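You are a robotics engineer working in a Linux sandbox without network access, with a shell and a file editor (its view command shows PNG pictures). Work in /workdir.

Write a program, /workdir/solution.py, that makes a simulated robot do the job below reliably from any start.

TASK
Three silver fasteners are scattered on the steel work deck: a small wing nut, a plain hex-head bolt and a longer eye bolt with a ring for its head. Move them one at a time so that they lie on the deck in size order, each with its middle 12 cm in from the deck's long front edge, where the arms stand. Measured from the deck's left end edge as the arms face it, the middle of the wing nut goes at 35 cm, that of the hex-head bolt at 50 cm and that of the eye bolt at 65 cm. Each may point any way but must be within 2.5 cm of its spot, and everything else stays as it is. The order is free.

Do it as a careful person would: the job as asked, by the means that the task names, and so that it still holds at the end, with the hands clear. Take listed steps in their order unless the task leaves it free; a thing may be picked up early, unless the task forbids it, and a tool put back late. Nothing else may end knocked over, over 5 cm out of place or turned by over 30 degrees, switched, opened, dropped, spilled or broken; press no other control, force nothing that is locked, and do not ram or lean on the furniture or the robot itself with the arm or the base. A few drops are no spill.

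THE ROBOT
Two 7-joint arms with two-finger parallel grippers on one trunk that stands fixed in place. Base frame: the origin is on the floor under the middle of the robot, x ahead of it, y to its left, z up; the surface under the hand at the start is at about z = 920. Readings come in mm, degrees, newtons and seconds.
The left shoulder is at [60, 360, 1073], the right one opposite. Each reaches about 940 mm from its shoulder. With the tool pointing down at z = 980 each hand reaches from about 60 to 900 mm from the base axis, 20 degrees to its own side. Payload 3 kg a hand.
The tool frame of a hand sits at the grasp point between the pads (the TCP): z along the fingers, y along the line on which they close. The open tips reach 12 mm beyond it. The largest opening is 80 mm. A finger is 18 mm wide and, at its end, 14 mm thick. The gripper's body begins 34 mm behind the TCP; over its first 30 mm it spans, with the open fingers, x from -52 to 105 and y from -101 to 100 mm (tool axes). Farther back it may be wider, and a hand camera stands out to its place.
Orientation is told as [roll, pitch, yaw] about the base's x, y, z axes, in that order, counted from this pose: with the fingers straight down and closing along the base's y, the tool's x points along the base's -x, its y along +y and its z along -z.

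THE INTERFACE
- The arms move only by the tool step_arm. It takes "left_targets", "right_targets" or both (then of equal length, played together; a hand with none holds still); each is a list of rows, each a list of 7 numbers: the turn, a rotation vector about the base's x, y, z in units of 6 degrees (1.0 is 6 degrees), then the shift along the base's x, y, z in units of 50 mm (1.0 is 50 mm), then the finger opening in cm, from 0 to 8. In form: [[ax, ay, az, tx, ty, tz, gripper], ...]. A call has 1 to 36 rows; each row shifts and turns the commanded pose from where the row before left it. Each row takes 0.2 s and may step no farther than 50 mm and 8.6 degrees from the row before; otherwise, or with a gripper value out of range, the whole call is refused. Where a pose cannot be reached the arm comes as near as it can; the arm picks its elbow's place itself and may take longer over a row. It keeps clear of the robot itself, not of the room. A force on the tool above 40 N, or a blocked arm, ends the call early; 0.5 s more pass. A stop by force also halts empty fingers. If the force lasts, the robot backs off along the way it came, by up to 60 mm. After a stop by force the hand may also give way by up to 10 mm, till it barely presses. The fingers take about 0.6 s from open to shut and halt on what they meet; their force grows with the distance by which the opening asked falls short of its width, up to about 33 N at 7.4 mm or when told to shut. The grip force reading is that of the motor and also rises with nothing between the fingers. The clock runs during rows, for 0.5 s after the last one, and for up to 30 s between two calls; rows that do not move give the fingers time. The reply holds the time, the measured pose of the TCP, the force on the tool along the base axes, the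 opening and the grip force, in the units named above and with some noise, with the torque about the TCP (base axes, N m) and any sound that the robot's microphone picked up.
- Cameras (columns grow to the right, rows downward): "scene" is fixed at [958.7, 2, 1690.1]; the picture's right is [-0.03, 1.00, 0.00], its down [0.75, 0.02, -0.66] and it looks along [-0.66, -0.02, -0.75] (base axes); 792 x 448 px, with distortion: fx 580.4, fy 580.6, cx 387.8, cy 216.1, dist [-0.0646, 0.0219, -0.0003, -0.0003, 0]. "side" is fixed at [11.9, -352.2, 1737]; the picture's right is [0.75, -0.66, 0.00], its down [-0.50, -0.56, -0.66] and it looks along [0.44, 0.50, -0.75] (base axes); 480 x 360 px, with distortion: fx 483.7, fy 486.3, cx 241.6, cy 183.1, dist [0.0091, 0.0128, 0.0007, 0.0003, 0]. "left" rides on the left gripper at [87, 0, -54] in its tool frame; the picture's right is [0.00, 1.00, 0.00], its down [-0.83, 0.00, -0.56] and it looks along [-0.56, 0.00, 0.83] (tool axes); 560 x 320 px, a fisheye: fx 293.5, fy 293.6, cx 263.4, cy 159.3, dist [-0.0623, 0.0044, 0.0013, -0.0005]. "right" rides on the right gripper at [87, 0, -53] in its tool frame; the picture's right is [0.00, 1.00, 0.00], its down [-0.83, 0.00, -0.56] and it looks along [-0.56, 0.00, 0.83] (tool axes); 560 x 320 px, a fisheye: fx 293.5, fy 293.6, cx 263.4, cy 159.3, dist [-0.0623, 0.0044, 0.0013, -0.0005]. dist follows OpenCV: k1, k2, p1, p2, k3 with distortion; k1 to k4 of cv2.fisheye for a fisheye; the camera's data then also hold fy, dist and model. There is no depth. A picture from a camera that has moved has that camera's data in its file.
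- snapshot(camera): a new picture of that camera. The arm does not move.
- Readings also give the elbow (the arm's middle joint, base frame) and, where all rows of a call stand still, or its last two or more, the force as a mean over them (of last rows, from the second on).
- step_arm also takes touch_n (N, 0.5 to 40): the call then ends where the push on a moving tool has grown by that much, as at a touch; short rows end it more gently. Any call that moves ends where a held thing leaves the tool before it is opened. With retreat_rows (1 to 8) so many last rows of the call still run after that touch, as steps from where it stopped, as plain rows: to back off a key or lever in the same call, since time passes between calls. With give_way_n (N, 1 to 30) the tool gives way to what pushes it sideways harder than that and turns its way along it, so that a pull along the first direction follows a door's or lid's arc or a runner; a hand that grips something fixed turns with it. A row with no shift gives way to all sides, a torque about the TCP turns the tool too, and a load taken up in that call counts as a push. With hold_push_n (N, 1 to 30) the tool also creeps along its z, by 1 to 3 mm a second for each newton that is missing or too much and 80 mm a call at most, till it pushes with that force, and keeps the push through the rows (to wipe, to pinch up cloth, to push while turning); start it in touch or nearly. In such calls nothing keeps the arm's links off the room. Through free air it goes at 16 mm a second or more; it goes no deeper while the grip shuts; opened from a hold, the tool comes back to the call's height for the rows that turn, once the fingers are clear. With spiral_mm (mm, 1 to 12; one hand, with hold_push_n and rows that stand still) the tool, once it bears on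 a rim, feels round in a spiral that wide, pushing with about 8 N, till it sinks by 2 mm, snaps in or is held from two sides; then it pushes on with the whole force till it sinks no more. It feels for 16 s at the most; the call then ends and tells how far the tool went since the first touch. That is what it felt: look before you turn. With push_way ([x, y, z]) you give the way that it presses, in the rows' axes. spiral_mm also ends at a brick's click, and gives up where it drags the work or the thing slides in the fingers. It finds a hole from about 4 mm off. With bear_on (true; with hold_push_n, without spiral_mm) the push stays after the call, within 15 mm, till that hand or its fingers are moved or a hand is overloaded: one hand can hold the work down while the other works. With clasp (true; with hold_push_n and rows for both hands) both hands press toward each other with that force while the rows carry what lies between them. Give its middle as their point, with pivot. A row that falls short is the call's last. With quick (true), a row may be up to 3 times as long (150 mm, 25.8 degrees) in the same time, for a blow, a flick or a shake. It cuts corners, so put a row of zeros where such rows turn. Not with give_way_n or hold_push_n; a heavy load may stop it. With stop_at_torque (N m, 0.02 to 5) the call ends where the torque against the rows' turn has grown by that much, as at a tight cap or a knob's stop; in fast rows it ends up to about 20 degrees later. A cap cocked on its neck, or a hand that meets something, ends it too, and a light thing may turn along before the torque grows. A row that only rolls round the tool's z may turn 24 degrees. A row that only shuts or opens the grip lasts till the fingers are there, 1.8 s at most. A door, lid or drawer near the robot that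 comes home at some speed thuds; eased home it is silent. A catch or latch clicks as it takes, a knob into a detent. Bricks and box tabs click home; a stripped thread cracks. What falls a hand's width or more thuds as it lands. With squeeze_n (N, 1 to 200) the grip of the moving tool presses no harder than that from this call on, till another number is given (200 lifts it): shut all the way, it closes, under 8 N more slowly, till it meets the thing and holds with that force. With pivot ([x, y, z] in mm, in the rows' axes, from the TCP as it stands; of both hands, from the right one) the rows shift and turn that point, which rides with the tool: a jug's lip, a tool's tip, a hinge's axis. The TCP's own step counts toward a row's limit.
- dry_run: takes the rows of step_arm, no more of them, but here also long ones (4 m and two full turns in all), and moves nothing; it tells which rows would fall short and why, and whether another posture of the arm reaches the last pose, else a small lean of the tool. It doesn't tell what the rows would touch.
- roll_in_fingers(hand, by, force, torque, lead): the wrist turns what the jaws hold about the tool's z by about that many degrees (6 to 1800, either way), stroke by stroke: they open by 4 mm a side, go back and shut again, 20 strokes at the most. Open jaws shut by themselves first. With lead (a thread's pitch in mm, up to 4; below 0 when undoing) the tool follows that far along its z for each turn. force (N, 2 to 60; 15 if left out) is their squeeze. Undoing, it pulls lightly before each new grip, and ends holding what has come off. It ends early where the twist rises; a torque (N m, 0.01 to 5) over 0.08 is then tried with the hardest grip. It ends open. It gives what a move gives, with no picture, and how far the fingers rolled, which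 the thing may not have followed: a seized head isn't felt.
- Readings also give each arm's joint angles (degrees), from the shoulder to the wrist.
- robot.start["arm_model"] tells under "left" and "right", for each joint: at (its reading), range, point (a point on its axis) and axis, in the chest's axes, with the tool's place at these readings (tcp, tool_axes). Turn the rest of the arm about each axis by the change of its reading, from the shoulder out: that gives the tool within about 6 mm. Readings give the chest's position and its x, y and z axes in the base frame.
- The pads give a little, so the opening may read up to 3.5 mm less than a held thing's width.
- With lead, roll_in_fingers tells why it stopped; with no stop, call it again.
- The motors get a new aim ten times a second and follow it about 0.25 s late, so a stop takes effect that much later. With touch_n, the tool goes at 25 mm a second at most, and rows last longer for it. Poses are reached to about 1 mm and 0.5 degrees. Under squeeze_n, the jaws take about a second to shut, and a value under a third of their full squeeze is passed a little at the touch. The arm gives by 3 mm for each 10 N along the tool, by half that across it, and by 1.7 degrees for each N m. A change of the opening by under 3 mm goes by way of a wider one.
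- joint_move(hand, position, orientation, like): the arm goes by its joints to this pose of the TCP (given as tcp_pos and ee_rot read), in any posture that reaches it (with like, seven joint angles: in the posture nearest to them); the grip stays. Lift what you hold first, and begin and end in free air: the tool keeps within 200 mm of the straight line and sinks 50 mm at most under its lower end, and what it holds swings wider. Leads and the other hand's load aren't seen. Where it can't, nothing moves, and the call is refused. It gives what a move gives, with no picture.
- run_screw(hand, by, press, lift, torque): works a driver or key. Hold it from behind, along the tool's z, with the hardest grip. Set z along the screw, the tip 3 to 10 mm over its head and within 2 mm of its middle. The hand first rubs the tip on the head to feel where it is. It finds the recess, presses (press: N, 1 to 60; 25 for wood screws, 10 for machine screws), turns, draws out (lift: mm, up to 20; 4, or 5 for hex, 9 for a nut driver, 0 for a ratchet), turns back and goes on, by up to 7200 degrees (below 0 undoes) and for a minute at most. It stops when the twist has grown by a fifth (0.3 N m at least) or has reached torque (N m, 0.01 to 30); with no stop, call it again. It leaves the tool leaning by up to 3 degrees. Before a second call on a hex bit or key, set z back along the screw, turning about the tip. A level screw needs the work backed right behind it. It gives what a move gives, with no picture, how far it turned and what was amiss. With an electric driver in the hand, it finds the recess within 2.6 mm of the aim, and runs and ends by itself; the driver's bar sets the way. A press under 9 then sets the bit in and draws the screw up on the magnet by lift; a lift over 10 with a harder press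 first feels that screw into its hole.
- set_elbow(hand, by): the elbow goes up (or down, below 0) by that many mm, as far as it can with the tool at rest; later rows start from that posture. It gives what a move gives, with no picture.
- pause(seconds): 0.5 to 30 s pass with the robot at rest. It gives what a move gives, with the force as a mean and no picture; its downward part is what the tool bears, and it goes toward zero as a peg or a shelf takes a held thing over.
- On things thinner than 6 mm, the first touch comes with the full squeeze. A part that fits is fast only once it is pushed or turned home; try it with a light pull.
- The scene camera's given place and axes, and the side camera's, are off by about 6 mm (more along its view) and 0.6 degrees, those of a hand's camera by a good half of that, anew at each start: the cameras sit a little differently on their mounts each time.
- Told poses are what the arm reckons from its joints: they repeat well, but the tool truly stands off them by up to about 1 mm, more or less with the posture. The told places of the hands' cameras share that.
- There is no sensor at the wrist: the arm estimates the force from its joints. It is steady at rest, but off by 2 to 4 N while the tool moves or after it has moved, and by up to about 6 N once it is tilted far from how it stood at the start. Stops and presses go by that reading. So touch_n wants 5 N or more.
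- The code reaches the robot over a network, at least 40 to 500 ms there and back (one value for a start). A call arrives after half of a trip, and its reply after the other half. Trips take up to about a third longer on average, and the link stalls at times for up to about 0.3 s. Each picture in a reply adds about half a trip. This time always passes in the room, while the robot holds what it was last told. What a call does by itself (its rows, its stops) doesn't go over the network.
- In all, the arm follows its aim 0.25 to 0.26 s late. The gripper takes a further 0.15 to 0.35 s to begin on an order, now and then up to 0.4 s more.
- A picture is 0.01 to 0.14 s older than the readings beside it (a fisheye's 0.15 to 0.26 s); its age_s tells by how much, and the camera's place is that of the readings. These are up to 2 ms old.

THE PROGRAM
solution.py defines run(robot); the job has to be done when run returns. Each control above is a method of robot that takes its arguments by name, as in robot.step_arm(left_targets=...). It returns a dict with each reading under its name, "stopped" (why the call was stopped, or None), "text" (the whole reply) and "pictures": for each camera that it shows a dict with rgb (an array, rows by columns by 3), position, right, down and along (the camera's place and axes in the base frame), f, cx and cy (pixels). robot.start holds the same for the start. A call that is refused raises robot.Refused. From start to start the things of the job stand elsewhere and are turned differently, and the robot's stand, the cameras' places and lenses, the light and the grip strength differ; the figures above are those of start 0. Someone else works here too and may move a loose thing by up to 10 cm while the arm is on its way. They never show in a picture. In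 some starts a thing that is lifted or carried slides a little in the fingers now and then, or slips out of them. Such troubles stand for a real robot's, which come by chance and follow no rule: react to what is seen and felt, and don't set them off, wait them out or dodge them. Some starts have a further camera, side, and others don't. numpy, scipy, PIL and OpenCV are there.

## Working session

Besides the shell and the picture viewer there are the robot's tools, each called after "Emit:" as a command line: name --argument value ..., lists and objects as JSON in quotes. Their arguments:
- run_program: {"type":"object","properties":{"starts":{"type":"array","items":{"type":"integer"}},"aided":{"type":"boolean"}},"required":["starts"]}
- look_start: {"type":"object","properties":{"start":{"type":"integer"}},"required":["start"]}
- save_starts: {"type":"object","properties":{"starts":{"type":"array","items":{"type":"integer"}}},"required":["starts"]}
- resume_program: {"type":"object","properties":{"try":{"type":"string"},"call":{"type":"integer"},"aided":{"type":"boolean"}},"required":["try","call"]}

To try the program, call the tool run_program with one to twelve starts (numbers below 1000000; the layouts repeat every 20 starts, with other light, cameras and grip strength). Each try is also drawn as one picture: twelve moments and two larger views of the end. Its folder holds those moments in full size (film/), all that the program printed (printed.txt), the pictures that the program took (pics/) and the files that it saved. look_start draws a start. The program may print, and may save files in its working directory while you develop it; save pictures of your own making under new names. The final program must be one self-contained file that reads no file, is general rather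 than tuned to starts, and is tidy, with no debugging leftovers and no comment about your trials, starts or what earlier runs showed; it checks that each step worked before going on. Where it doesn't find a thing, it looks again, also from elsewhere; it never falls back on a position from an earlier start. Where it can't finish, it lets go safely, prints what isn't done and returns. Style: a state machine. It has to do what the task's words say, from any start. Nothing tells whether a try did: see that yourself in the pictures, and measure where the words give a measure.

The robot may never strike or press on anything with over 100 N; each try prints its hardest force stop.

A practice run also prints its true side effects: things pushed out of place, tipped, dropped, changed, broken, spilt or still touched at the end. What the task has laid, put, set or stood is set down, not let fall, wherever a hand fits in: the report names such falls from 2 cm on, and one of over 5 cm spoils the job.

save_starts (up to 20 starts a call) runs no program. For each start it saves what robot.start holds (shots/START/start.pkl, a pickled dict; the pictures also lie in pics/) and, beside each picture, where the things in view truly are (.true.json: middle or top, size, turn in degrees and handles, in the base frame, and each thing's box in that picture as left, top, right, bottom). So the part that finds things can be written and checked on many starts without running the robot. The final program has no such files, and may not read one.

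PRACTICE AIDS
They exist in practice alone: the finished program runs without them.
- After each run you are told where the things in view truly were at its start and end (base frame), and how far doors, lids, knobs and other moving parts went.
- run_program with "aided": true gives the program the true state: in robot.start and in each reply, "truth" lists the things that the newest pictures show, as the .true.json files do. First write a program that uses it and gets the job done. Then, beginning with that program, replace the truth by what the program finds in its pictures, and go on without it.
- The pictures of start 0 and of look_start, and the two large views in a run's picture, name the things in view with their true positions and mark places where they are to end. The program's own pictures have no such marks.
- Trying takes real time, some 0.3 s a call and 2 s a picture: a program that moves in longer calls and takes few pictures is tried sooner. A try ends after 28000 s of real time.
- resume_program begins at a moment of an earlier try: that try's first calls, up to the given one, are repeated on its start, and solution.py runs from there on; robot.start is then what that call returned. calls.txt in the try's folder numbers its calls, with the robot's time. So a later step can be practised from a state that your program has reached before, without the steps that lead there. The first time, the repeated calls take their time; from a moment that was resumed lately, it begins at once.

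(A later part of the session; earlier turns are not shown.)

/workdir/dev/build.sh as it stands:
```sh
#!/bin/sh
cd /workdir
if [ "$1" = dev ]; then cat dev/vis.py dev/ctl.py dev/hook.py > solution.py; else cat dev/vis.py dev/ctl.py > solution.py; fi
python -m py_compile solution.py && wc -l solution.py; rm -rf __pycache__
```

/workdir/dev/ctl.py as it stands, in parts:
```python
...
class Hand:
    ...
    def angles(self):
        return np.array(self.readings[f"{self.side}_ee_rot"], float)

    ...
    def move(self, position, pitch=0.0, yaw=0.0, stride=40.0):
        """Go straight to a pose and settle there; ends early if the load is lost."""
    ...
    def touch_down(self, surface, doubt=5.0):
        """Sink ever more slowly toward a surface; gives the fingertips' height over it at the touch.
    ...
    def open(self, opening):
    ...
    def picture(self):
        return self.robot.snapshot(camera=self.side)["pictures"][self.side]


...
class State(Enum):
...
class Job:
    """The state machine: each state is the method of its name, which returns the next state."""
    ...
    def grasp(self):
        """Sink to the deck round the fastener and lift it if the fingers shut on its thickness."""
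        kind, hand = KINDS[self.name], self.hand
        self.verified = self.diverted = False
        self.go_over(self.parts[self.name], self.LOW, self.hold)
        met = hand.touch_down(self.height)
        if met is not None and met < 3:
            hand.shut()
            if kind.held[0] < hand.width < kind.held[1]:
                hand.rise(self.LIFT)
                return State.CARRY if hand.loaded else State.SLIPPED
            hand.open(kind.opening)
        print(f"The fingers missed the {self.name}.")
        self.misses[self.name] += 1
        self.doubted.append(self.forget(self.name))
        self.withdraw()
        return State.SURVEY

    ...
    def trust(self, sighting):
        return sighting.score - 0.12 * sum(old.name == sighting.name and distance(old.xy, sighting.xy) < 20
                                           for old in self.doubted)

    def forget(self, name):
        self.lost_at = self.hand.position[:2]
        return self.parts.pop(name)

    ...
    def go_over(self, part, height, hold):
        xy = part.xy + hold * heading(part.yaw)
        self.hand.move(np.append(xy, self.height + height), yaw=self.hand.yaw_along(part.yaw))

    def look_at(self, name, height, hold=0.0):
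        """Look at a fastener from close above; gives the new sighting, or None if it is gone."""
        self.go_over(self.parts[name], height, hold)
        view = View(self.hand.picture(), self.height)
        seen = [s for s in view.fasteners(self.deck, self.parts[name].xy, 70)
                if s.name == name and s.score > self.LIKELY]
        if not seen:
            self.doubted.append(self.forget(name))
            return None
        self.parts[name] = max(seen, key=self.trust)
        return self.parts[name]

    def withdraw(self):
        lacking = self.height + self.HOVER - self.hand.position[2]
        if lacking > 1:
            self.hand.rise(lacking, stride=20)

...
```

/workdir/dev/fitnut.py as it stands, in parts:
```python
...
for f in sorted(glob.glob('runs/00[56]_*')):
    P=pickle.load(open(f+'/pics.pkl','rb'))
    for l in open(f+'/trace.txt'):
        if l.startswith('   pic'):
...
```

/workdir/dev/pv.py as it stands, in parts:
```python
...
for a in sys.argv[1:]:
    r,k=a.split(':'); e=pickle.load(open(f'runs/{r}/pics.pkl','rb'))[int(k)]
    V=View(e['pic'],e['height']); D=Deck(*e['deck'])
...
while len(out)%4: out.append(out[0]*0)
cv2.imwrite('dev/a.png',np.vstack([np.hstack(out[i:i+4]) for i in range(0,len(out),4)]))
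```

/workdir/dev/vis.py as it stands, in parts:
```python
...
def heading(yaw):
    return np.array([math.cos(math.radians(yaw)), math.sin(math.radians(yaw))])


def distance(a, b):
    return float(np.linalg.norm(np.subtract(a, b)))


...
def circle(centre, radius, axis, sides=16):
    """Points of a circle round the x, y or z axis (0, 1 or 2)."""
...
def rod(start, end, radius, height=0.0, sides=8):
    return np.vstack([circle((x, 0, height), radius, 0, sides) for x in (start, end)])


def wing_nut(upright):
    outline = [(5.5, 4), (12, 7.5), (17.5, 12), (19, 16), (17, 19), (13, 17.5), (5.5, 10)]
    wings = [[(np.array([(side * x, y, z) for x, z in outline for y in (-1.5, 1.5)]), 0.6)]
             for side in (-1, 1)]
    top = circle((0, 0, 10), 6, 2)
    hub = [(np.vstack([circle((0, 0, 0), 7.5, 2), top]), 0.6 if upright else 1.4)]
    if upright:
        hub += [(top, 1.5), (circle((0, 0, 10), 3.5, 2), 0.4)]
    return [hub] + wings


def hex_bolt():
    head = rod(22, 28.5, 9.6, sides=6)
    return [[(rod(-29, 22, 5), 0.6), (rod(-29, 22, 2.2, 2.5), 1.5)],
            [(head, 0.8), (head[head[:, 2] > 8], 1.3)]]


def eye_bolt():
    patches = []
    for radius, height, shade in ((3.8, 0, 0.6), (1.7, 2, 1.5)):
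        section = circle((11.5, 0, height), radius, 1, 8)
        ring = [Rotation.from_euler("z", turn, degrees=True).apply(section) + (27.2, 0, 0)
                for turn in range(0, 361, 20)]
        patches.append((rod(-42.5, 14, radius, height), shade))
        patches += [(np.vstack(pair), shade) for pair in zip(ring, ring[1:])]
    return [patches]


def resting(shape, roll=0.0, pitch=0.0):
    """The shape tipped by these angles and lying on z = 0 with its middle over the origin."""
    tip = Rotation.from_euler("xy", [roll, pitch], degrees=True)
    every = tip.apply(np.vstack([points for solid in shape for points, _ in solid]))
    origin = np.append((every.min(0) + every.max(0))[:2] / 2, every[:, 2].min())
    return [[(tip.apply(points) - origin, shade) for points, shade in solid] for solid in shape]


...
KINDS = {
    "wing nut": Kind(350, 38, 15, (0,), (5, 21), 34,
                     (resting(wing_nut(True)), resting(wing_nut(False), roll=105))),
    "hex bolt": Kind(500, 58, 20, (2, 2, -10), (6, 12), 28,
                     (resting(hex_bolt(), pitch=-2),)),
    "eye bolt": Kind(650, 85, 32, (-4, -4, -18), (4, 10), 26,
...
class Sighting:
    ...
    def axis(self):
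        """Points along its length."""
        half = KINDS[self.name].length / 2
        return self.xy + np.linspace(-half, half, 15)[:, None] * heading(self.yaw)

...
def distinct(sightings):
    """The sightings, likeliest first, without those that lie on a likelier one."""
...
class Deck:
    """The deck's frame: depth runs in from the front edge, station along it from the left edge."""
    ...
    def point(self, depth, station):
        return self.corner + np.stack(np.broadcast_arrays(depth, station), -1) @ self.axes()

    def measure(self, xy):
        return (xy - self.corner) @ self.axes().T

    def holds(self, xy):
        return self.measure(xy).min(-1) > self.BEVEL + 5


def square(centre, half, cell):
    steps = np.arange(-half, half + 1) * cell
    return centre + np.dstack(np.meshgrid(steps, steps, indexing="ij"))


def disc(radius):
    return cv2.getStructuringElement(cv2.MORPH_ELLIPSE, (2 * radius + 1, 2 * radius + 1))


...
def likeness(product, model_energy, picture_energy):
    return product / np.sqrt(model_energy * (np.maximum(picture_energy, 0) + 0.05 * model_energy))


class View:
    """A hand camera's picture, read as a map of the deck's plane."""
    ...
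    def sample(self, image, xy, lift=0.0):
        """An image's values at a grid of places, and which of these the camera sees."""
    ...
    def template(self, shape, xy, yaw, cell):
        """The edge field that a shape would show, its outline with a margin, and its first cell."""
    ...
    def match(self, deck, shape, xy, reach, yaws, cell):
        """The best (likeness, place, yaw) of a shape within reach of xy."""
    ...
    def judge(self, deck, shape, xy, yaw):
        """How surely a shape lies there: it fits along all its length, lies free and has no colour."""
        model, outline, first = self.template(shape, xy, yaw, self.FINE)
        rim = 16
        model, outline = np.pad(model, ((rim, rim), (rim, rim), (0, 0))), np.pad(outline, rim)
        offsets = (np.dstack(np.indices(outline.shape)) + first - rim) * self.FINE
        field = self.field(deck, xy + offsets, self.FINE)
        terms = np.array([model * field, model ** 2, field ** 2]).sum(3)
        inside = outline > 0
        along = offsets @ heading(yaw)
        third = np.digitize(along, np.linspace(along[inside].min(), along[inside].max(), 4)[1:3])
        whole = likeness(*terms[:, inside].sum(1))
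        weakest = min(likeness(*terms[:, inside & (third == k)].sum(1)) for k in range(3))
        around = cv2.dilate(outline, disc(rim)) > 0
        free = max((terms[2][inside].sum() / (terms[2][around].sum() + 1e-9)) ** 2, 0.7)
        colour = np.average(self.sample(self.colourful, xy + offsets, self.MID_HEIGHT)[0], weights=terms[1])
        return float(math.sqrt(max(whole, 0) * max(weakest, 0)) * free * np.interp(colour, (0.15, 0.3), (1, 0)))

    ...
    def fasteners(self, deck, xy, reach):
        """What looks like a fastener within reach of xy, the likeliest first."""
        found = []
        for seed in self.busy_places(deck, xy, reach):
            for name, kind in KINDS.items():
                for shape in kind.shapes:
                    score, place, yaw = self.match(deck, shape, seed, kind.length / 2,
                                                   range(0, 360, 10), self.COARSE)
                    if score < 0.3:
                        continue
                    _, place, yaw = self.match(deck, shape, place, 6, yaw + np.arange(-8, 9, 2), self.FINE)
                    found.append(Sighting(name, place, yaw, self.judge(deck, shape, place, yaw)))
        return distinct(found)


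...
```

```bash
cd /workdir && python - <<'E'
s=open('dev/vis.py').read()
i=s.index('def wing_nut('); j=s.index('def hex_bolt(')
s=s[:i]+'''def wing_nut(upright):
    outline = [(5.5, 5), (16, 12), (18.5, 16.5), (16, 19), (13, 17.5), (5.5, 9)]
    wings = [[(np.array([(side * x, y, z) for x, z in outline for y in (-1.1, 1.1)]), 0.7)]
             for side in (-1, 1)]
    top = circle((0, 0, 9), 6, 2)
    hub = [(np.vstack([circle((0, 0, 0), 7, 2), top]), 0.6 if upright else 1.3)]
    if upright:
        hub += [(top, 1.5), (circle((0, 0, 9), 3.9, 2), 0.4)]
    return [hub] + wings


'''+s[j:]
s=s.replace("(resting(wing_nut(True)), resting(wing_nut(False), roll=105))),","(resting(wing_nut(True)), *(resting(wing_nut(False), roll) for roll in (90, 114)))),")
open('dev/vis.py','w').write(s)
E
cat > dev/ev5.py <<'E'
# re-run the finder on the pictures of unaided runs; pseudo-truth = old sightings
import sys,pickle,glob,ast; sys.path.insert(0,'dev')
import vis
from vis import *
from multiprocessing import Pool
cv2.setNumThreads(1)
M=float(sys.argv[1])
Deck.holds=lambda self,xy: self.measure(xy).min(-1)>M
def one(f):
    P=pickle.load(open(f+'/pics.pkl','rb')); T=[];F=[]
    for l in open(f+'/trace.txt'):
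        if l.startswith('   pic'):
            k=int(l.split()[1]); old=[s for s in ast.literal_eval(l[l.index('['):]) if s[3]>0.405 and (f[-2:],k)!=('27',9)]
            e=P[k]; V=View(e['pic'],e['height']); D=Deck(*e['deck']); S=V.fasteners(D,e['xy'],e['reach']); typ='survey' if e['reach']>100 else 'close'
            for o in old:
                m=[s for s in S if s.name==o[0] and distance(s.xy,o[1])<15]
                T.append((o[0],typ,round(m[0].score,2) if m else 0,o[3],int(D.measure(np.array(o[1]))[0]),f[-2:],k))
            for s in S:
                if not any(s.name==o[0] and distance(s.xy,o[1])<15 for o in old): F.append((s.name,typ,round(s.score,2),*np.round(D.measure(s.xy)).astype(int).tolist(),f[-2:],k))
    return T,F
R=Pool(2).map(one,sorted(sum((glob.glob(p) for p in sys.argv[2:]),[])),1)
T=sum((r[0] for r in R),[]);F=sum((r[1] for r in R),[])
for k in sorted({t[:2] for t in T}):
    v=sorted([t[2:] for t in T if t[:2]==k]); print(k,len(v),'med',v[len(v)//2][0],v[:4])
for k in sorted({t[:2] for t in F}):
    print('FALSE',k,sorted([t[2:] for t in F if t[:2]==k])[::-1][:4])
E
time python dev/ev5.py 8 'runs/00[56]_*'; python dev/ev5.py 13 'runs/00[56]_*'; python - <<'E'
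import pickle,glob,numpy as np
for f in sorted(glob.glob('runs/00[34]_start*/log.pkl')):
    L=pickle.load(open(f,'rb')); d=L[5]['truth']['steel deck']['top']
    for n in ('wing nut','bolt','eye bolt'):
        v=[(e['truth'][n]['centre'][0]-d[0]+350,i) for i,e in enumerate(L) if n in e['truth']]
        if min(v)[0]<24 or max(v)[0]>262: print(f,n,min(v),max(v),v[0])
E
```

```text
('eye bolt', 'close') 70 med 0.83 [(0.62, 0.62, 37, '33', 14), (0.66, 0.66, 49, '22', 12), (0.68, 0.68, 74, '22', 20), (0.69, 0.69, 38, '33', 13)]
('eye bolt', 'survey') 46 med 0.83 [(0.72, 0.72, 219, '28', 8), (0.73, 0.73, 248, '24', 7), (0.73, 0.73, 253, '29', 7), (0.76, 0.76, 234, '30', 8)]
('hex bolt', 'close') 97 med 0.72 [(0.41, 0.41, 8, '22', 17), (0.43, 0.43, 304, '31', 16), (0.44, 0.44, 296, '27', 12), (0.45, 0.45, 309, '34', 16)]
('hex bolt', 'survey') 49 med 0.68 [(0.42, 0.42, 150, '20', 20), (0.49, 0.49, 272, '28', 8), (0.5, 0.5, 110, '33', 25), (0.5, 0.5, 157, '25', 7)]
('wing nut', 'close') 78 med 0.7 [(0.43, 0.41, 112, '22', 17), (0.46, 0.44, 188, '27', 13), (0.49, 0.48, 112, '24', 18), (0.5, 0.43, 90, '33', 14)]
('wing nut', 'survey') 36 med 0.67 [(0.47, 0.5, 88, '33', 11), (0.51, 0.53, 89, '33', 18), (0.51, 0.57, 89, '33', 12), (0.52, 0.55, 91, '33', 19)]
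FALSE ('eye bolt', 'close') [(0.32, 335, 438, '27', 12), (0.32, 315, 646, '21', 9), (0.31, 353, 686, '31', 17), (0.31, 353, 672, '21', 10)]
FALSE ('eye bolt', 'survey') [(0.23, 312, 471, '29', 22), (0.23, 242, 561, '28', 8), (0.22, 310, 545, '27', 10), (0.18, 62, 555, '33', 11)]
FALSE ('hex bolt', 'close') [(0.41, 118, 415, '27', 9), (0.4, 318, 436, '28', 9), (0.4, 308, 666, '31', 17), (0.39, 293, 463, '30', 15)]
FALSE ('hex bolt', 'survey') [(0.39, 276, 751, '34', 8), (0.36, 294, 462, '27', 10), (0.35, 295, 464, '29', 22), (0.33, 278, 752, '30', 8)]
FALSE ('wing nut', 'close') [(0.35, 199, 326, '34', 10), (0.3, 94, 565, '33', 15), (0.26, 307, 459, '24', 15), (0.26, 130, 623, '27', 18)]
FALSE ('wing nut', 'survey') [(0.13, 281, 811, '31', 8), (0.06, 196, 635, '27', 10), (0.05, 320, 425, '27', 10), (0.0, 292, 828, '31', 8)]
('eye bolt', 'close') 70 med 0.83 [(0.66, 0.66, 49, '22', 12), (0.68, 0.68, 74, '22', 20), (0.7, 0.62, 37, '33', 14), (0.71, 0.71, 153, '32', 16)]
('eye bolt', 'survey') 46 med 0.83 [(0.72, 0.72, 219, '28', 8), (0.73, 0.73, 248, '24', 7), (0.73, 0.73, 253, '29', 7), (0.76, 0.76, 234, '30', 8)]
('hex bolt', 'close') 97 med 0.72 [(0, 0.41, 8, '22', 17), (0, 0.46, 34, '33', 20), (0.43, 0.43, 304, '31', 16), (0.44, 0.44, 296, '27', 12)]
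('hex bolt', 'survey') 49 med 0.69 [(0.42, 0.42, 150, '20', 20), (0.49, 0.49, 272, '28', 8), (0.5, 0.5, 110, '33', 25), (0.5, 0.5, 157, '25', 7)]
('wing nut', 'close') 78 med 0.7 [(0.43, 0.41, 112, '22', 17), (0.46, 0.44, 188, '27', 13), (0.49, 0.48, 112, '24', 18), (0.5, 0.43, 90, '33', 14)]
('wing nut', 'survey') 36 med 0.67 [(0.47, 0.5, 88, '33', 11), (0.51, 0.53, 89, '33', 18), (0.51, 0.57, 89, '33', 12), (0.52, 0.55, 91, '33', 19)]
FALSE ('eye bolt', 'close') [(0.32, 335, 438, '27', 12), (0.32, 315, 646, '21', 9), (0.31, 353, 686, '31', 17), (0.31, 353, 672, '21', 10)]
FALSE ('eye bolt', 'survey') [(0.23, 312, 471, '29', 22), (0.23, 242, 561, '28', 8), (0.22, 310, 545, '27', 10), (0.18, 62, 555, '33', 11)]
FALSE ('hex bolt', 'close') [(0.41, 118, 415, '27', 9), (0.4, 318, 436, '28', 9), (0.4, 308, 666, '31', 17), (0.39, 293, 463, '30', 15)]
FALSE ('hex bolt', 'survey') [(0.39, 276, 751, '34', 8), (0.36, 294, 462, '27', 10), (0.35, 295, 464, '29', 22), (0.33, 278, 752, '30', 8)]
FALSE ('wing nut', 'close') [(0.35, 199, 326, '34', 10), (0.3, 94, 565, '33', 15), (0.26, 307, 459, '24', 15), (0.26, 130, 623, '27', 18)]
FALSE ('wing nut', 'survey') [(0.13, 281, 811, '31', 8), (0.06, 196, 635, '27', 10), (0.05, 320, 425, '27', 10), (0.0, 292, 828, '31', 8)]
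runs/003_start9/log.pkl wing nut (20.0, 13) (109.0, 23) (59.0, 0)
real	2m6.559s
user	4m0.035s
sys	0m0.806s
```

```bash
cd /workdir && python - <<'E'
s=open('dev/vis.py').read()
s=s.replace("> self.BEVEL + 5","> self.BEVEL + 10")
s=s.replace('''        weakest = min(likeness(*terms[:, inside & (third == k)].sum(1)) for k in range(3))
''','''        crosswise = model @ heading(2 * yaw) > 0.1
        weakest = min(likeness(*terms[:, inside & cells].sum(1))
                      for cells in (third == 0, third == 1, third == 2, crosswise))
''')
s=s.replace("it fits along all its length, lies free","it fits all along and across, lies free")
open('dev/vis.py','w').write(s)
s=open('dev/ev5.py').read()
s=s.replace("if s[3]>0.405 and","if s[3]>0.405 and not (s[0]=='hex bolt' and s[3]<0.495 and not 20<Deck(*P[k]['deck']).measure(np.array(s[1]))[0]<265) and")
open('dev/ev5.py','w').write(s)
E
python dev/ev5.py 13 'runs/00[56]_*'; python dev/evfp.py
```

```text
('eye bolt', 'close') 70 med 0.82 [(0.58, 0.71, 153, '32', 16), (0.6, 0.68, 74, '22', 20), (0.61, 0.62, 37, '33', 14), (0.61, 0.72, 167, '26', 18)]
('eye bolt', 'survey') 46 med 0.83 [(0.72, 0.72, 219, '28', 8), (0.73, 0.73, 248, '24', 7), (0.73, 0.73, 253, '29', 7), (0.76, 0.76, 234, '30', 8)]
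('hex bolt', 'close') 93 med 0.71 [(0, 0.46, 34, '33', 20), (0.6, 0.64, 116, '33', 28), (0.6, 0.64, 212, '34', 19), (0.62, 0.62, 52, '30', 11)]
('hex bolt', 'survey') 48 med 0.66 [(0, 0.62, 89, '26', 22), (0.3, 0.42, 150, '20', 20), (0.34, 0.5, 157, '25', 7), (0.5, 0.5, 110, '33', 25)]
('wing nut', 'close') 78 med 0.7 [(0.41, 0.41, 112, '22', 17), (0.45, 0.49, 94, '33', 17), (0.46, 0.43, 90, '33', 14), (0.46, 0.44, 188, '27', 13)]
('wing nut', 'survey') 36 med 0.67 [(0.47, 0.5, 88, '33', 11), (0.51, 0.53, 89, '33', 18), (0.51, 0.57, 89, '33', 12), (0.52, 0.49, 112, '33', 26)]
FALSE ('eye bolt', 'close') [(0.32, 335, 438, '27', 12), (0.32, 315, 646, '21', 9), (0.31, 353, 672, '21', 10), (0.3, 353, 686, '31', 17)]
FALSE ('eye bolt', 'survey') [(0.23, 242, 561, '28', 8), (0.18, 62, 555, '33', 11), (0.15, 124, 329, '20', 24), (0.14, 139, 492, '24', 8)]
FALSE ('hex bolt', 'close') [(0.44, 296, 462, '27', 12), (0.41, 305, 666, '31', 16), (0.38, 118, 415, '27', 9), (0.36, 318, 436, '28', 9)]
FALSE ('hex bolt', 'survey') [(0.36, 294, 462, '27', 10), (0.34, 273, 756, '28', 8), (0.27, 278, 457, '34', 11), (0.26, 274, 737, '24', 8)]
FALSE ('wing nut', 'close') [(0.34, 199, 326, '34', 10), (0.3, 94, 565, '33', 15), (0.28, 305, 453, '29', 14), (0.26, 304, 457, '25', 15)]
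FALSE ('wing nut', 'survey') [(0.13, 281, 811, '31', 8), (0.06, 196, 635, '27', 10), (0.05, 320, 425, '27', 10), (0.0, 292, 828, '31', 8)]
('eye bolt', 'close') 40 med 0.79 maxerr 5 yaw 2 [('0.58', '003_start4/', 13), ('0.58', '003_start8/', 12), ('0.58', '003_start1/', 12)]
('eye bolt', 'survey') 11 med 0.79 maxerr 7 yaw 2 [('0.74', '004_start13', 15), ('0.75', '004_start15', 7), ('0.77', '004_start10', 8)]
('hex bolt', 'close') 70 med 0.71 maxerr 10 yaw 5 [('0.26', '004_start11', 16), ('0.36', '004_start19', 16), ('0.43', '004_start13', 18)]
('hex bolt', 'survey') 15 med 0.66 maxerr 6 yaw 5 [('0.50', '004_start13', 15), ('0.51', '004_start11', 15), ('0.56', '004_start11', 8)]
('wing nut', 'close') 55 med 0.72 maxerr 5 yaw 3 [('0.59', '003_start4/', 10), ('0.62', '003_start8/', 23), ('0.62', '003_start2/', 23)]
('wing nut', 'survey') 8 med 0.71 maxerr 5 yaw 2 [('0.58', '004_start14', 7), ('0.61', '004_start15', 7), ('0.69', '004_start11', 7)]
('wing nut side', 'close') 18 med 0.53 maxerr 6 yaw 6 [('0.39', '004_start15', 24), ('0.39', '004_start15', 23), ('0.45', '004_start13', 24)]
('wing nut side', 'survey') 6 med 0.50 maxerr 6 yaw 2 [('0.38', '004_start14', 21), ('0.48', '004_start10', 21), ('0.48', '004_start17', 21)]
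FALSE ('eye bolt', 'close') [(0.36, (46, 517), '004_start13', 18), (0.35, (47, 516), '004_start13', 17), (0.31, (312, 648), '003_start1/', 33)]
FALSE ('eye bolt', 'survey') [(0.12, (151, 757), '004_start11', 9), (0.07, (278, 923), '004_start14', 21), (0.07, (273, 761), '004_start14', 21)]
FALSE ('hex bolt', 'close') [(0.43, (337, 761), '004_start19', 10), (0.41, (338, 765), '004_start10', 10), (0.41, (336, 768), '004_start17', 10)]
FALSE ('hex bolt', 'survey') [(0.36, (274, 757), '004_start17', 9), (0.35, (272, 759), '004_start14', 9), (0.32, (276, 762), '004_start15', 9)]
FALSE ('wing nut', 'close') [(0.3, (299, 481), '004_start15', 25), (0.29, (313, 860), '004_start10', 11), (0.27, (224, 418), '003_start5/', 7)]
FALSE ('wing nut', 'survey') [(0.2, (277, 815), '004_start14', 7), (0.07, (282, 773), '004_start15', 9), (0.07, (284, 765), '004_start17', 9)]
```

```bash
cd /workdir && python - <<'E'
s=open('dev/vis.py').read()
s=s.replace('''        crosswise = model @ heading(2 * yaw) > 0.1
        weakest = min(likeness(*terms[:, inside & cells].sum(1))
                      for cells in (third == 0, third == 1, third == 2, crosswise))
''','''        weakest = min(likeness(*terms[:, inside & (third == k)].sum(1)) for k in range(3))
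''').replace("it fits all along and across, lies free","it fits along all its length, lies free")
open('dev/vis.py','w').write(s)
E
cat > dev/pv2.py <<'E'
import sys,pickle; sys.path.insert(0,'dev')
from vis import *
out=[]
for a in sys.argv[1:]:
    r,k=a.split(':')
    if r[:3] in('003','004'):
        L=pickle.load(open(f'runs/{r}/log.pkl','rb')); e=L[int(k)]; d=L[5]['truth']['steel deck']['top']; D=Deck(np.array([d[0]-350,d[1]+750]),0.)
        V=View(e['pic'],920.); t=e['truth']['bolt']; c=np.array(t['centre'][:2]); print(a,t)
        S=V.fasteners(D,c,50)
    else:
        e=pickle.load(open(f'runs/{r}/pics.pkl','rb'))[int(k)]; V=View(e['pic'],e['height']); D=Deck(*e['deck'])
        S=[s for s in V.fasteners(D,e['xy'],e['reach']) if s.name=='hex bolt']; c=S[0].xy
    g=square(c,150,0.4)[::-1,::-1]
    im=np.dstack([V.sample(e['pic']['rgb'][...,i].copy(),g,6)[0] for i in (2,1,0)]).copy()
    m,o,first=V.template(KINDS[S[0].name].shapes[0],S[0].xy,S[0].yaw,0.75)
    cv2.putText(im,a[4:]+' '+' '.join('%s %.2f'%(s.name[:3],s.score) for s in S[:2]),(3,14),0,0.45,(0,0,255),1)
    for p in S[0].axis()[[0,7,14]]:
        q=150-(p-c)/0.4; cv2.circle(im,(int(q[1]),int(q[0])),2,(0,0,255),-1)
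    out.append(im)
while len(out)%4: out.append(out[0]*0)
cv2.imwrite('dev/a.png',np.vstack([np.hstack(out[i:i+4]) for i in range(0,len(out),4)]))
E
python dev/pv2.py 004_start11:16 004_start13:16 004_start13:18 004_start19:16 006_start26:22 005_start20:20 006_start25:7 006_start33:25
```

```text
004_start11:16 {'name': 'bolt', 'centre': [610.0, 92.0, 929.0], 'size': [58.0, 20.0, 17.0], 'yaw': -92.0, 'tilt': 0, 'foot_top_z': [920.0, 937.0]}
004_start13:16 {'name': 'bolt', 'centre': [422.0, 104.0, 929.0], 'size': [58.0, 20.0, 17.0], 'yaw': -90.0, 'tilt': 0, 'foot_top_z': [920.0, 937.0]}
004_start13:18 {'name': 'bolt', 'centre': [422.0, 104.0, 929.0], 'size': [58.0, 20.0, 17.0], 'yaw': -90.0, 'tilt': 0, 'foot_top_z': [920.0, 937.0]}
004_start19:16 {'name': 'bolt', 'centre': [427.0, 48.0, 929.0], 'size': [58.0, 20.0, 17.0], 'yaw': -89.0, 'tilt': 0, 'foot_top_z': [920.0, 937.0]}
```

View /workdir/dev/a.png

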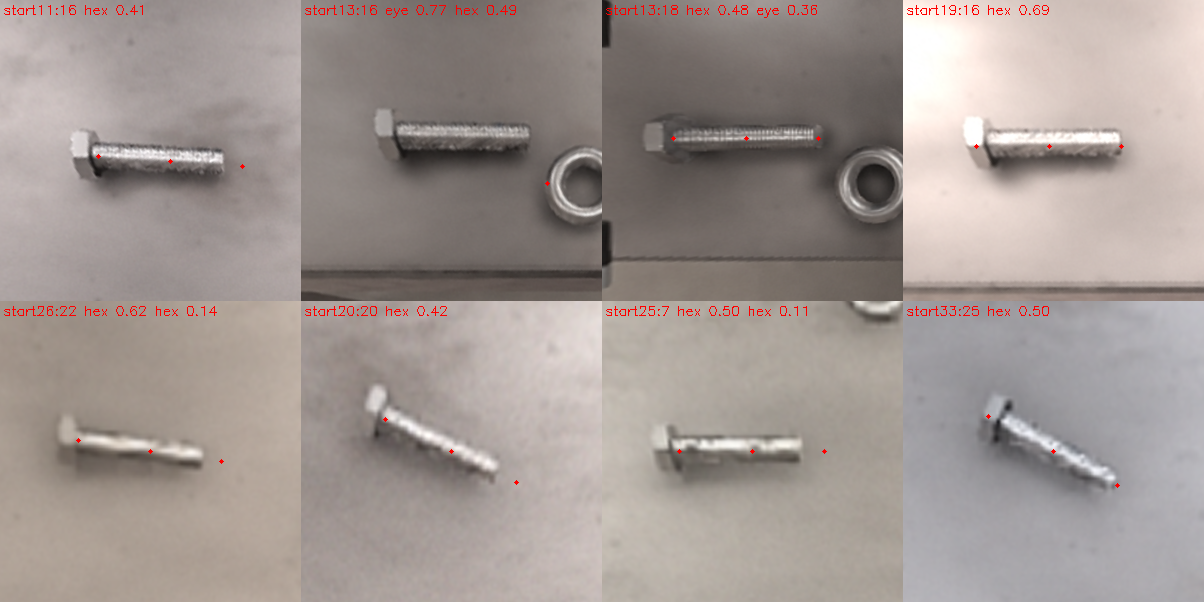

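```bash
cd /workdir && python - <<'E'
s=open('dev/vis.py').read()
old=s[s.index("                    score, place, yaw = self.match(deck, shape, seed"):s.index("        return distinct(found)")]
new='''                    score, rough, axis = self.match(deck, shape, seed, kind.length / 2,
                                                    range(0, 360, 10), self.COARSE)
                    if score < 0.3:
                        continue
                    for way in (axis, axis + 180):
                        _, place, yaw = self.match(deck, shape, rough, 12, way + np.arange(-8, 9, 2), self.FINE)
                        found.append(Sighting(name, place, yaw, self.judge(deck, shape, place, yaw)))
'''
open('dev/vis.py','w').write(s.replace(old,new))
E
cat > dev/fitbolt.py <<'E'
import sys,pickle,glob,ast; sys.path.insert(0,'dev')
from vis import *
from multiprocessing import Pool
cv2.setNumThreads(1)
S=[]; sh=KINDS['hex bolt'].shapes[0]
def add(V,D,xy,yaw):
    c=[V.match(D,sh,xy,12,w+np.arange(-4,5,2),V.FINE)[1:] for w in(yaw,yaw+180)]
    S.append((V,D,*max(c,key=lambda m:V.judge(D,sh,*m))))
for f in sorted(glob.glob('runs/00[56]_*')):
    P=pickle.load(open(f+'/pics.pkl','rb'))
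    for l in open(f+'/trace.txt'):
        if l.startswith('   pic'):
            k=int(l.split()[1]); e=P[k]; D=Deck(*e['deck'])
            for s in ast.literal_eval(l[l.index('['):]):
                if s[0]=='hex bolt' and (s[3]>0.495 or (f[-2:],k)==('20',20)): add(View(e['pic'],e['height']),D,np.array(s[1]),s[2])
print(len(S)); ALL=S; S=S[::2]
P=dict(tip=-29,neck=22,top=28.5,rh=9.6,rs=5,rl=2.2,zl=2.5,ss=.6,ls=1.5,hs=.8,ts=1.3,pitch=-2,es=.8)
ST=dict(tip=.7,neck=.7,top=.7,rh=.5,rs=.4,rl=.4,zl=.7,ss=.12,ls=.2,hs=.12,ts=.2,pitch=1.5)
def shape(p):
    head=rod(p['neck'],p['top'],p['rh'],sides=6)
    return resting([[(rod(p['tip'],p['neck'],p['rs']),p['ss']),(rod(p['tip'],p['neck'],p['rl'],p['zl']),p['ls'])],[(head,p['hs']),(head[head[:,2]>5],p['ts'])]],pitch=p['pitch'])
def sc(p,S=S):
    sh=shape(p); return np.array([V.judge(D,sh,*V.match(D,sh,xy,3,[yaw],V.FINE)[1:]) for V,D,xy,yaw in S])
def obj(p):
    s=np.sort(sc(p)); return (s.mean()+s[:len(s)//4].mean())/2
best=obj(P); print(best,np.round(np.percentile(sc(P,ALL),[0,5,25,50,75]),2))
for rnd in range(3):
    for k in ST:
        for sg in(1,-1):
            ok=False
            for _ in range(4):
                q=dict(P); q[k]+=sg*ST[k]
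                if k in('ss','ls','hs','ts') and not 0.15<q[k]<1.95: break
                o=obj(q)
                if o>best+0.002: P,best,ok=q,o,True
                else: break
            if ok: break
    print(round(best,3),{k:round(v,2) for k,v in P.items()},flush=True)
print(np.round(np.percentile(sc(P,ALL),[0,5,25,50,75]),2))
E
python dev/fitbolt.py
```

```text
139
0.6703854049454216 [0.51 0.59 0.68 0.71 0.74]
0.703 {'tip': -28.3, 'neck': 22.7, 'top': 27.8, 'rh': 9.6, 'rs': 4.2, 'rl': 2.2, 'zl': 1.8, 'ss': 0.6, 'ls': 1.3, 'hs': 0.8, 'ts': 1.3, 'pitch': -2, 'es': 0.8}
0.707 {'tip': -27.6, 'neck': 22.7, 'top': 27.8, 'rh': 9.6, 'rs': 4.2, 'rl': 2.2, 'zl': 1.8, 'ss': 0.72, 'ls': 1.3, 'hs': 0.8, 'ts': 1.3, 'pitch': -2, 'es': 0.8}
0.71 {'tip': -27.6, 'neck': 22.7, 'top': 27.8, 'rh': 9.6, 'rs': 4.2, 'rl': 1.8, 'zl': 1.8, 'ss': 0.72, 'ls': 1.3, 'hs': 0.8, 'ts': 1.3, 'pitch': -2, 'es': 0.8}
[0.57 0.63 0.72 0.75 0.77]
```

```bash
cd /workdir && python - <<'E'
s=open('dev/vis.py').read()
i=s.index('def hex_bolt('); j=s.index('def eye_bolt(')
s=s[:i]+'''def hex_bolt():
    head = rod(22.5, 28, 9.6, sides=6)
    return [[(rod(-28, 22.5, 4.3), 0.7), (rod(-28, 22.5, 2, 1.8), 1.3)],
            [(head, 0.8), (head[head[:, 2] > 8], 1.3)]]


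'''+s[j:]
open('dev/vis.py','w').write(s)
s=open('dev/ctl.py').read()
i=s.index("        self.go_over(self.parts[name], height, hold)\n        view"); j=s.index("    def withdraw(")
s=s[:i]+'''        expected = self.parts[name]
        self.go_over(expected, height, hold)
        view = View(self.hand.picture(), self.height)

        def bonus(sighting):
            return 0.12 if distance(sighting.xy, expected.xy) < 12 else 0.0

        seen = [s for s in view.fasteners(self.deck, expected.xy, 70)
                if s.name == name and s.score + bonus(s) > self.LIKELY]
        if not seen:
            self.doubted.append(self.forget(name))
            return None
        self.parts[name] = max(seen, key=lambda s: self.trust(s) + bonus(s))
        return self.parts[name]

'''+s[j:]
s=s.replace('''        met = hand.touch_down(self.height)
        if met is not None and met < 3:
''','''        met = hand.touch_down(self.height)
        self.felt = met is not None
        if self.felt and met < 3:
''')
open('dev/ctl.py','w').write(s)
E
python dev/ev5.py 13 'runs/00[56]_*'; python dev/evfp.py
cat > dev/stress.py <<'E'

# ======== staged test: first scramble the parts (with the same machine), then do the job afresh
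_run=run
def run(robot):
    key=int(abs(robot.start['left_tcp_pos'][0]*10))%1000
    rng=np.random.default_rng(key)
    LAY={0:{'wing nut':(120,505),'hex bolt':(125,650),'eye bolt':(110,350)},
         1:{'wing nut':(230,930),'hex bolt':(22,640),'eye bolt':(200,150)},
         2:{'wing nut':(22,250),'hex bolt':(150,380),'eye bolt':(24,800)},
         3:{'wing nut':(120,650),'hex bolt':(190,560),'eye bolt':(120,470)}}
    pick=MODE[round(robot.start['truth'][0]['centre'][0]) if False else key%len(MODE)]
    lay=LAY[pick]; print('layout',pick)
    class Scr(Job):
        def spot(self,name): return self.deck.point(*lay[name])
        def is_home(self,name): return name in self.parts and distance(self.parts[name].xy,self.spot(name))<15
        def carry(self):
            st=Job.carry(self)
            if st is State.SET_DOWN and lay[self.name][0]>30:
                h=self.hand; y0=h.angles[2]; y=h.easy_yaw+rng.uniform(-100,100)
                h.move(h.position,yaw=y); self.parts[self.name].yaw+=y-y0
            return st
        def verify(self): self.verified=True; return State.CHOOSE
    j=Scr(robot); j.run()
    class R:
        start=j.hand.readings; Refused=robot.Refused
        def __getattr__(s,k): return getattr(robot,k)
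    print('-- job'); _run(R())
MODE=[0,1,2,3]
E
dev/build.sh dev; cat dev/stress.py >> solution.py
```

```text
('eye bolt', 'close') 70 med 0.83 [(0.66, 0.66, 49, '22', 12), (0.68, 0.68, 74, '22', 20), (0.7, 0.62, 37, '33', 14), (0.71, 0.71, 153, '32', 16)]
('eye bolt', 'survey') 46 med 0.83 [(0.72, 0.72, 219, '28', 8), (0.73, 0.73, 248, '24', 7), (0.73, 0.73, 253, '29', 7), (0.76, 0.76, 234, '30', 8)]
('hex bolt', 'close') 93 med 0.75 [(0, 0.46, 34, '33', 20), (0.66, 0.62, 52, '30', 11), (0.67, 0.64, 212, '34', 19), (0.68, 0.5, 31, '33', 24)]
('hex bolt', 'survey') 48 med 0.73 [(0.56, 0.5, 110, '33', 25), (0.57, 0.54, 192, '31', 7), (0.58, 0.56, 256, '24', 6), (0.59, 0.42, 150, '20', 20)]
('wing nut', 'close') 78 med 0.7 [(0.43, 0.41, 112, '22', 17), (0.46, 0.44, 188, '27', 13), (0.49, 0.48, 112, '24', 18), (0.5, 0.43, 90, '33', 14)]
('wing nut', 'survey') 36 med 0.67 [(0.47, 0.5, 88, '33', 11), (0.51, 0.53, 89, '33', 18), (0.51, 0.57, 89, '33', 12), (0.52, 0.55, 91, '33', 19)]
FALSE ('eye bolt', 'close') [(0.32, 335, 438, '27', 12), (0.32, 315, 646, '21', 9), (0.31, 353, 672, '21', 10), (0.3, 337, 447, '28', 10)]
FALSE ('eye bolt', 'survey') [(0.23, 242, 561, '28', 8), (0.18, 62, 555, '33', 11), (0.15, 124, 329, '20', 24), (0.14, 310, 509, '29', 22)]
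FALSE ('hex bolt', 'close') [(0.45, 296, 461, '27', 12), (0.45, 118, 415, '27', 9), (0.44, 305, 667, '31', 16), (0.43, 310, 657, '34', 15)]
FALSE ('hex bolt', 'survey') [(0.53, 275, 758, '28', 8), (0.45, 278, 752, '34', 8), (0.44, 275, 745, '24', 8), (0.43, 275, 752, '31', 8)]
FALSE ('wing nut', 'close') [(0.35, 199, 326, '34', 10), (0.31, 308, 474, '29', 14), (0.3, 94, 565, '33', 15), (0.28, 305, 453, '29', 14)]
FALSE ('wing nut', 'survey') [(0.25, 292, 438, '27', 10), (0.13, 281, 811, '31', 8), (0.12, 239, 541, '20', 8), (0.08, 132, 339, '21', 14)]
('eye bolt', 'close') 40 med 0.80 maxerr 5 yaw 2 [('0.66', '003_start1/', 12), ('0.69', '003_start1/', 16), ('0.69', '003_start4/', 13)]
('eye bolt', 'survey') 11 med 0.81 maxerr 7 yaw 2 [('0.75', '004_start13', 15), ('0.75', '004_start15', 7), ('0.77', '004_start10', 8)]
('hex bolt', 'close') 70 med 0.76 maxerr 6 yaw 5 [('0.45', '004_start13', 18), ('0.49', '004_start13', 16), ('0.54', '004_start13', 17)]
('hex bolt', 'survey') 15 med 0.72 maxerr 6 yaw 4 [('0.52', '004_start11', 15), ('0.53', '004_start13', 15), ('0.61', '004_start11', 8)]
('wing nut', 'close') 55 med 0.73 maxerr 5 yaw 3 [('0.59', '003_start4/', 10), ('0.62', '003_start8/', 23), ('0.62', '003_start2/', 23)]
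('wing nut', 'survey') 8 med 0.71 maxerr 5 yaw 2 [('0.58', '004_start14', 7), ('0.61', '004_start15', 7), ('0.69', '004_start11', 7)]
('wing nut side', 'close') 18 med 0.54 maxerr 6 yaw 5 [('0.45', '004_start13', 24), ('0.47', '004_start15', 24), ('0.50', '004_start15', 23)]
('wing nut side', 'survey') 6 med 0.60 maxerr 6 yaw 2 [('0.38', '004_start14', 21), ('0.48', '004_start10', 21), ('0.48', '004_start17', 21)]
FALSE ('eye bolt', 'close') [(0.36, (46, 517), '004_start13', 18), (0.35, (47, 516), '004_start13', 17), (0.32, (351, 674), '003_start1/', 34)]
FALSE ('eye bolt', 'survey') [(0.17, (280, 924), '004_start15', 21), (0.17, (285, 921), '004_start19', 21), (0.16, (271, 932), '004_start14', 21)]
FALSE ('hex bolt', 'close') [(0.58, (105, 663), '003_start2/', 28), (0.53, (104, 664), '003_start2/', 24), (0.46, (278, 756), '003_start1/', 34)]
FALSE ('hex bolt', 'survey') [(0.57, (275, 748), '004_start14', 21), (0.51, (271, 753), '004_start14', 7), (0.48, (272, 753), '004_start11', 7)]
FALSE ('wing nut', 'close') [(0.37, (104, 664), '003_start2/', 27), (0.36, (136, 296), '003_start6/', 10), (0.35, (104, 665), '003_start2/', 23)]
FALSE ('wing nut', 'survey') [(0.2, (277, 815), '004_start14', 7), (0.07, (210, 428), '004_start11', 8), (0.07, (282, 773), '004_start15', 9)]
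854 solution.py
```

```bash
cd /workdir && cat > dev/feat.py <<'E'
import sys,pickle,glob,ast; sys.path.insert(0,'dev')
from vis import *
from multiprocessing import Pool
cv2.setNumThreads(1)
def feats(V,deck,shape,xy,yaw):
    self=V
    model, outline, first = self.template(shape, xy, yaw, self.FINE)
    rim = 28
    model, outline = np.pad(model, ((rim, rim), (rim, rim), (0, 0))), np.pad(outline, rim)
    offsets = (np.dstack(np.indices(outline.shape)) + first - rim) * self.FINE
    field = self.field(deck, xy + offsets, self.FINE)
    terms = np.array([model * field, model ** 2, field ** 2]).sum(3)
    inside = outline > 0
    along = offsets @ heading(yaw); side=offsets@heading(yaw+90)
    third = np.digitize(along, np.linspace(along[inside].min(), along[inside].max(), 4)[1:3])
    fr=[terms[2][inside].sum()/(terms[2][cv2.dilate(outline, disc(r))>0].sum()+1e-9) for r in (8,16,28)]
    seen=V.sample(V.grey,xy+offsets,6)[1]
    g=square(xy,150,0.4)[::-1,::-1]
    im=np.dstack([V.sample(V.picture['rgb'][...,i].copy(),g,6)[0] for i in (2,1,0)]).copy()
    for p in Sighting('hex bolt',xy,yaw,0).axis()[[0,7,14,13]]:
        q=150-(p-xy)/0.4; cv2.circle(im,(int(q[1]),int(q[0])),2,(0,0,255),-1)
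    return [likeness(*terms[:, inside].sum(1)),*[likeness(*terms[:, inside & (third == k)].sum(1)) for k in range(3)],likeness(*terms[:,inside&(model@heading(2*yaw)>0.1)].sum(1)),*fr,seen[cv2.dilate(outline,disc(16))>0].mean()],im
sh=KINDS['hex bolt'].shapes[0]
def one(f):
    L=pickle.load(open(f,'rb')); R=[]
    d=L[5]['truth']['steel deck']['top']; D=Deck(np.array([d[0]-350,d[1]+750]),0.)
    for i,e in enumerate(L):
        tag=e['tag'].split(' ')[0]
        if tag in('edge','edge2','held') or ('003_' in f and (tag=='survey' or tag=='near')): continue
        V=View(e['pic'],920.)
        c,r=(np.array([D.corner[0]+150,V.eye[1]]),200) if tag=='survey' else (np.array(e['st'][e['cam']+'_tcp_pos'][:2]),70)
        for s in V.fasteners(D,c,r):
            if s.name=='hex bolt' and s.score>0.36: R.append((distance(s.xy,e['truth']['bolt']['centre'][:2])<20,s.score,f[7:16],i,*feats(V,D,sh,s.xy,s.yaw)))
    return R
R=sum(Pool(2).map(one,sorted(glob.glob('runs/00[34]_start*/log.pkl')),1),[])
pickle.dump(R,open('/tmp/feat.pkl','wb'))
np.set_printoptions(precision=2,suppress=True,linewidth=200)
print('whole t0 t1 t2 cross free8 free16 free28 seen')
for t in(True,False):
    A=np.array([r[4] for r in R if r[0]==t]); print(t,len(A)); print(np.percentile(A,[0,5,50,95,100],axis=0))
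Fs=sorted([r for r in R if not r[0]],key=lambda r:-r[1])[:8]
for r in Fs: print(r[2],r[3],round(r[1],2),np.array(r[4]))
cv2.imwrite('dev/a.png',np.vstack([np.hstack([r[5] for r in Fs[i:i+4]]) for i in(0,4)]))
E
python dev/feat.py
```

```text
whole t0 t1 t2 cross free8 free16 free28 seen
True 93
[[0.64 0.63 0.63 0.49 0.16 0.95 0.79 0.63 0.74]
 [0.75 0.75 0.8  0.57 0.51 0.97 0.94 0.91 0.79]
 [0.83 0.85 0.9  0.71 0.7  0.99 0.99 0.98 1.  ]
 [0.88 0.91 0.94 0.78 0.83 1.   1.   1.   1.  ]
 [0.89 0.92 0.95 0.81 0.85 1.   1.   1.   1.  ]]
False 40
[[ 0.52  0.37  0.56  0.29 -0.58  0.74  0.56  0.4   0.57]
 [ 0.55  0.48  0.65  0.33 -0.21  0.75  0.56  0.42  0.59]
 [ 0.63  0.63  0.76  0.5   0.29  0.89  0.79  0.64  0.89]
 [ 0.72  0.73  0.87  0.58  0.64  1.    0.99  0.99  1.  ]
 [ 0.73  0.74  0.92  0.6   0.69  1.    1.    0.99  1.  ]]
3_start2/ 28 0.58 [ 0.73  0.62  0.92  0.47 -0.    1.    0.99  0.99  0.75]
4_start14 21 0.57 [0.63 0.56 0.78 0.51 0.43 1.   1.   0.99 0.61]
3_start2/ 24 0.53 [0.72 0.67 0.9  0.41 0.06 1.   0.99 0.99 0.76]
4_start14 7 0.51 [0.62 0.49 0.79 0.43 0.11 0.99 0.99 0.91 0.64]
4_start17 7 0.48 [0.59 0.48 0.74 0.41 0.15 1.   0.99 0.93 0.59]
4_start11 7 0.48 [0.59 0.49 0.74 0.4  0.2  1.   0.99 0.88 0.6 ]
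3_start1/ 34 0.46 [ 0.72  0.65  0.87  0.54 -0.15  0.94  0.86  0.71  0.68]
3_start7/ 18 0.45 [ 0.71  0.65  0.86  0.58 -0.2   0.85  0.75  0.66  0.68]
```

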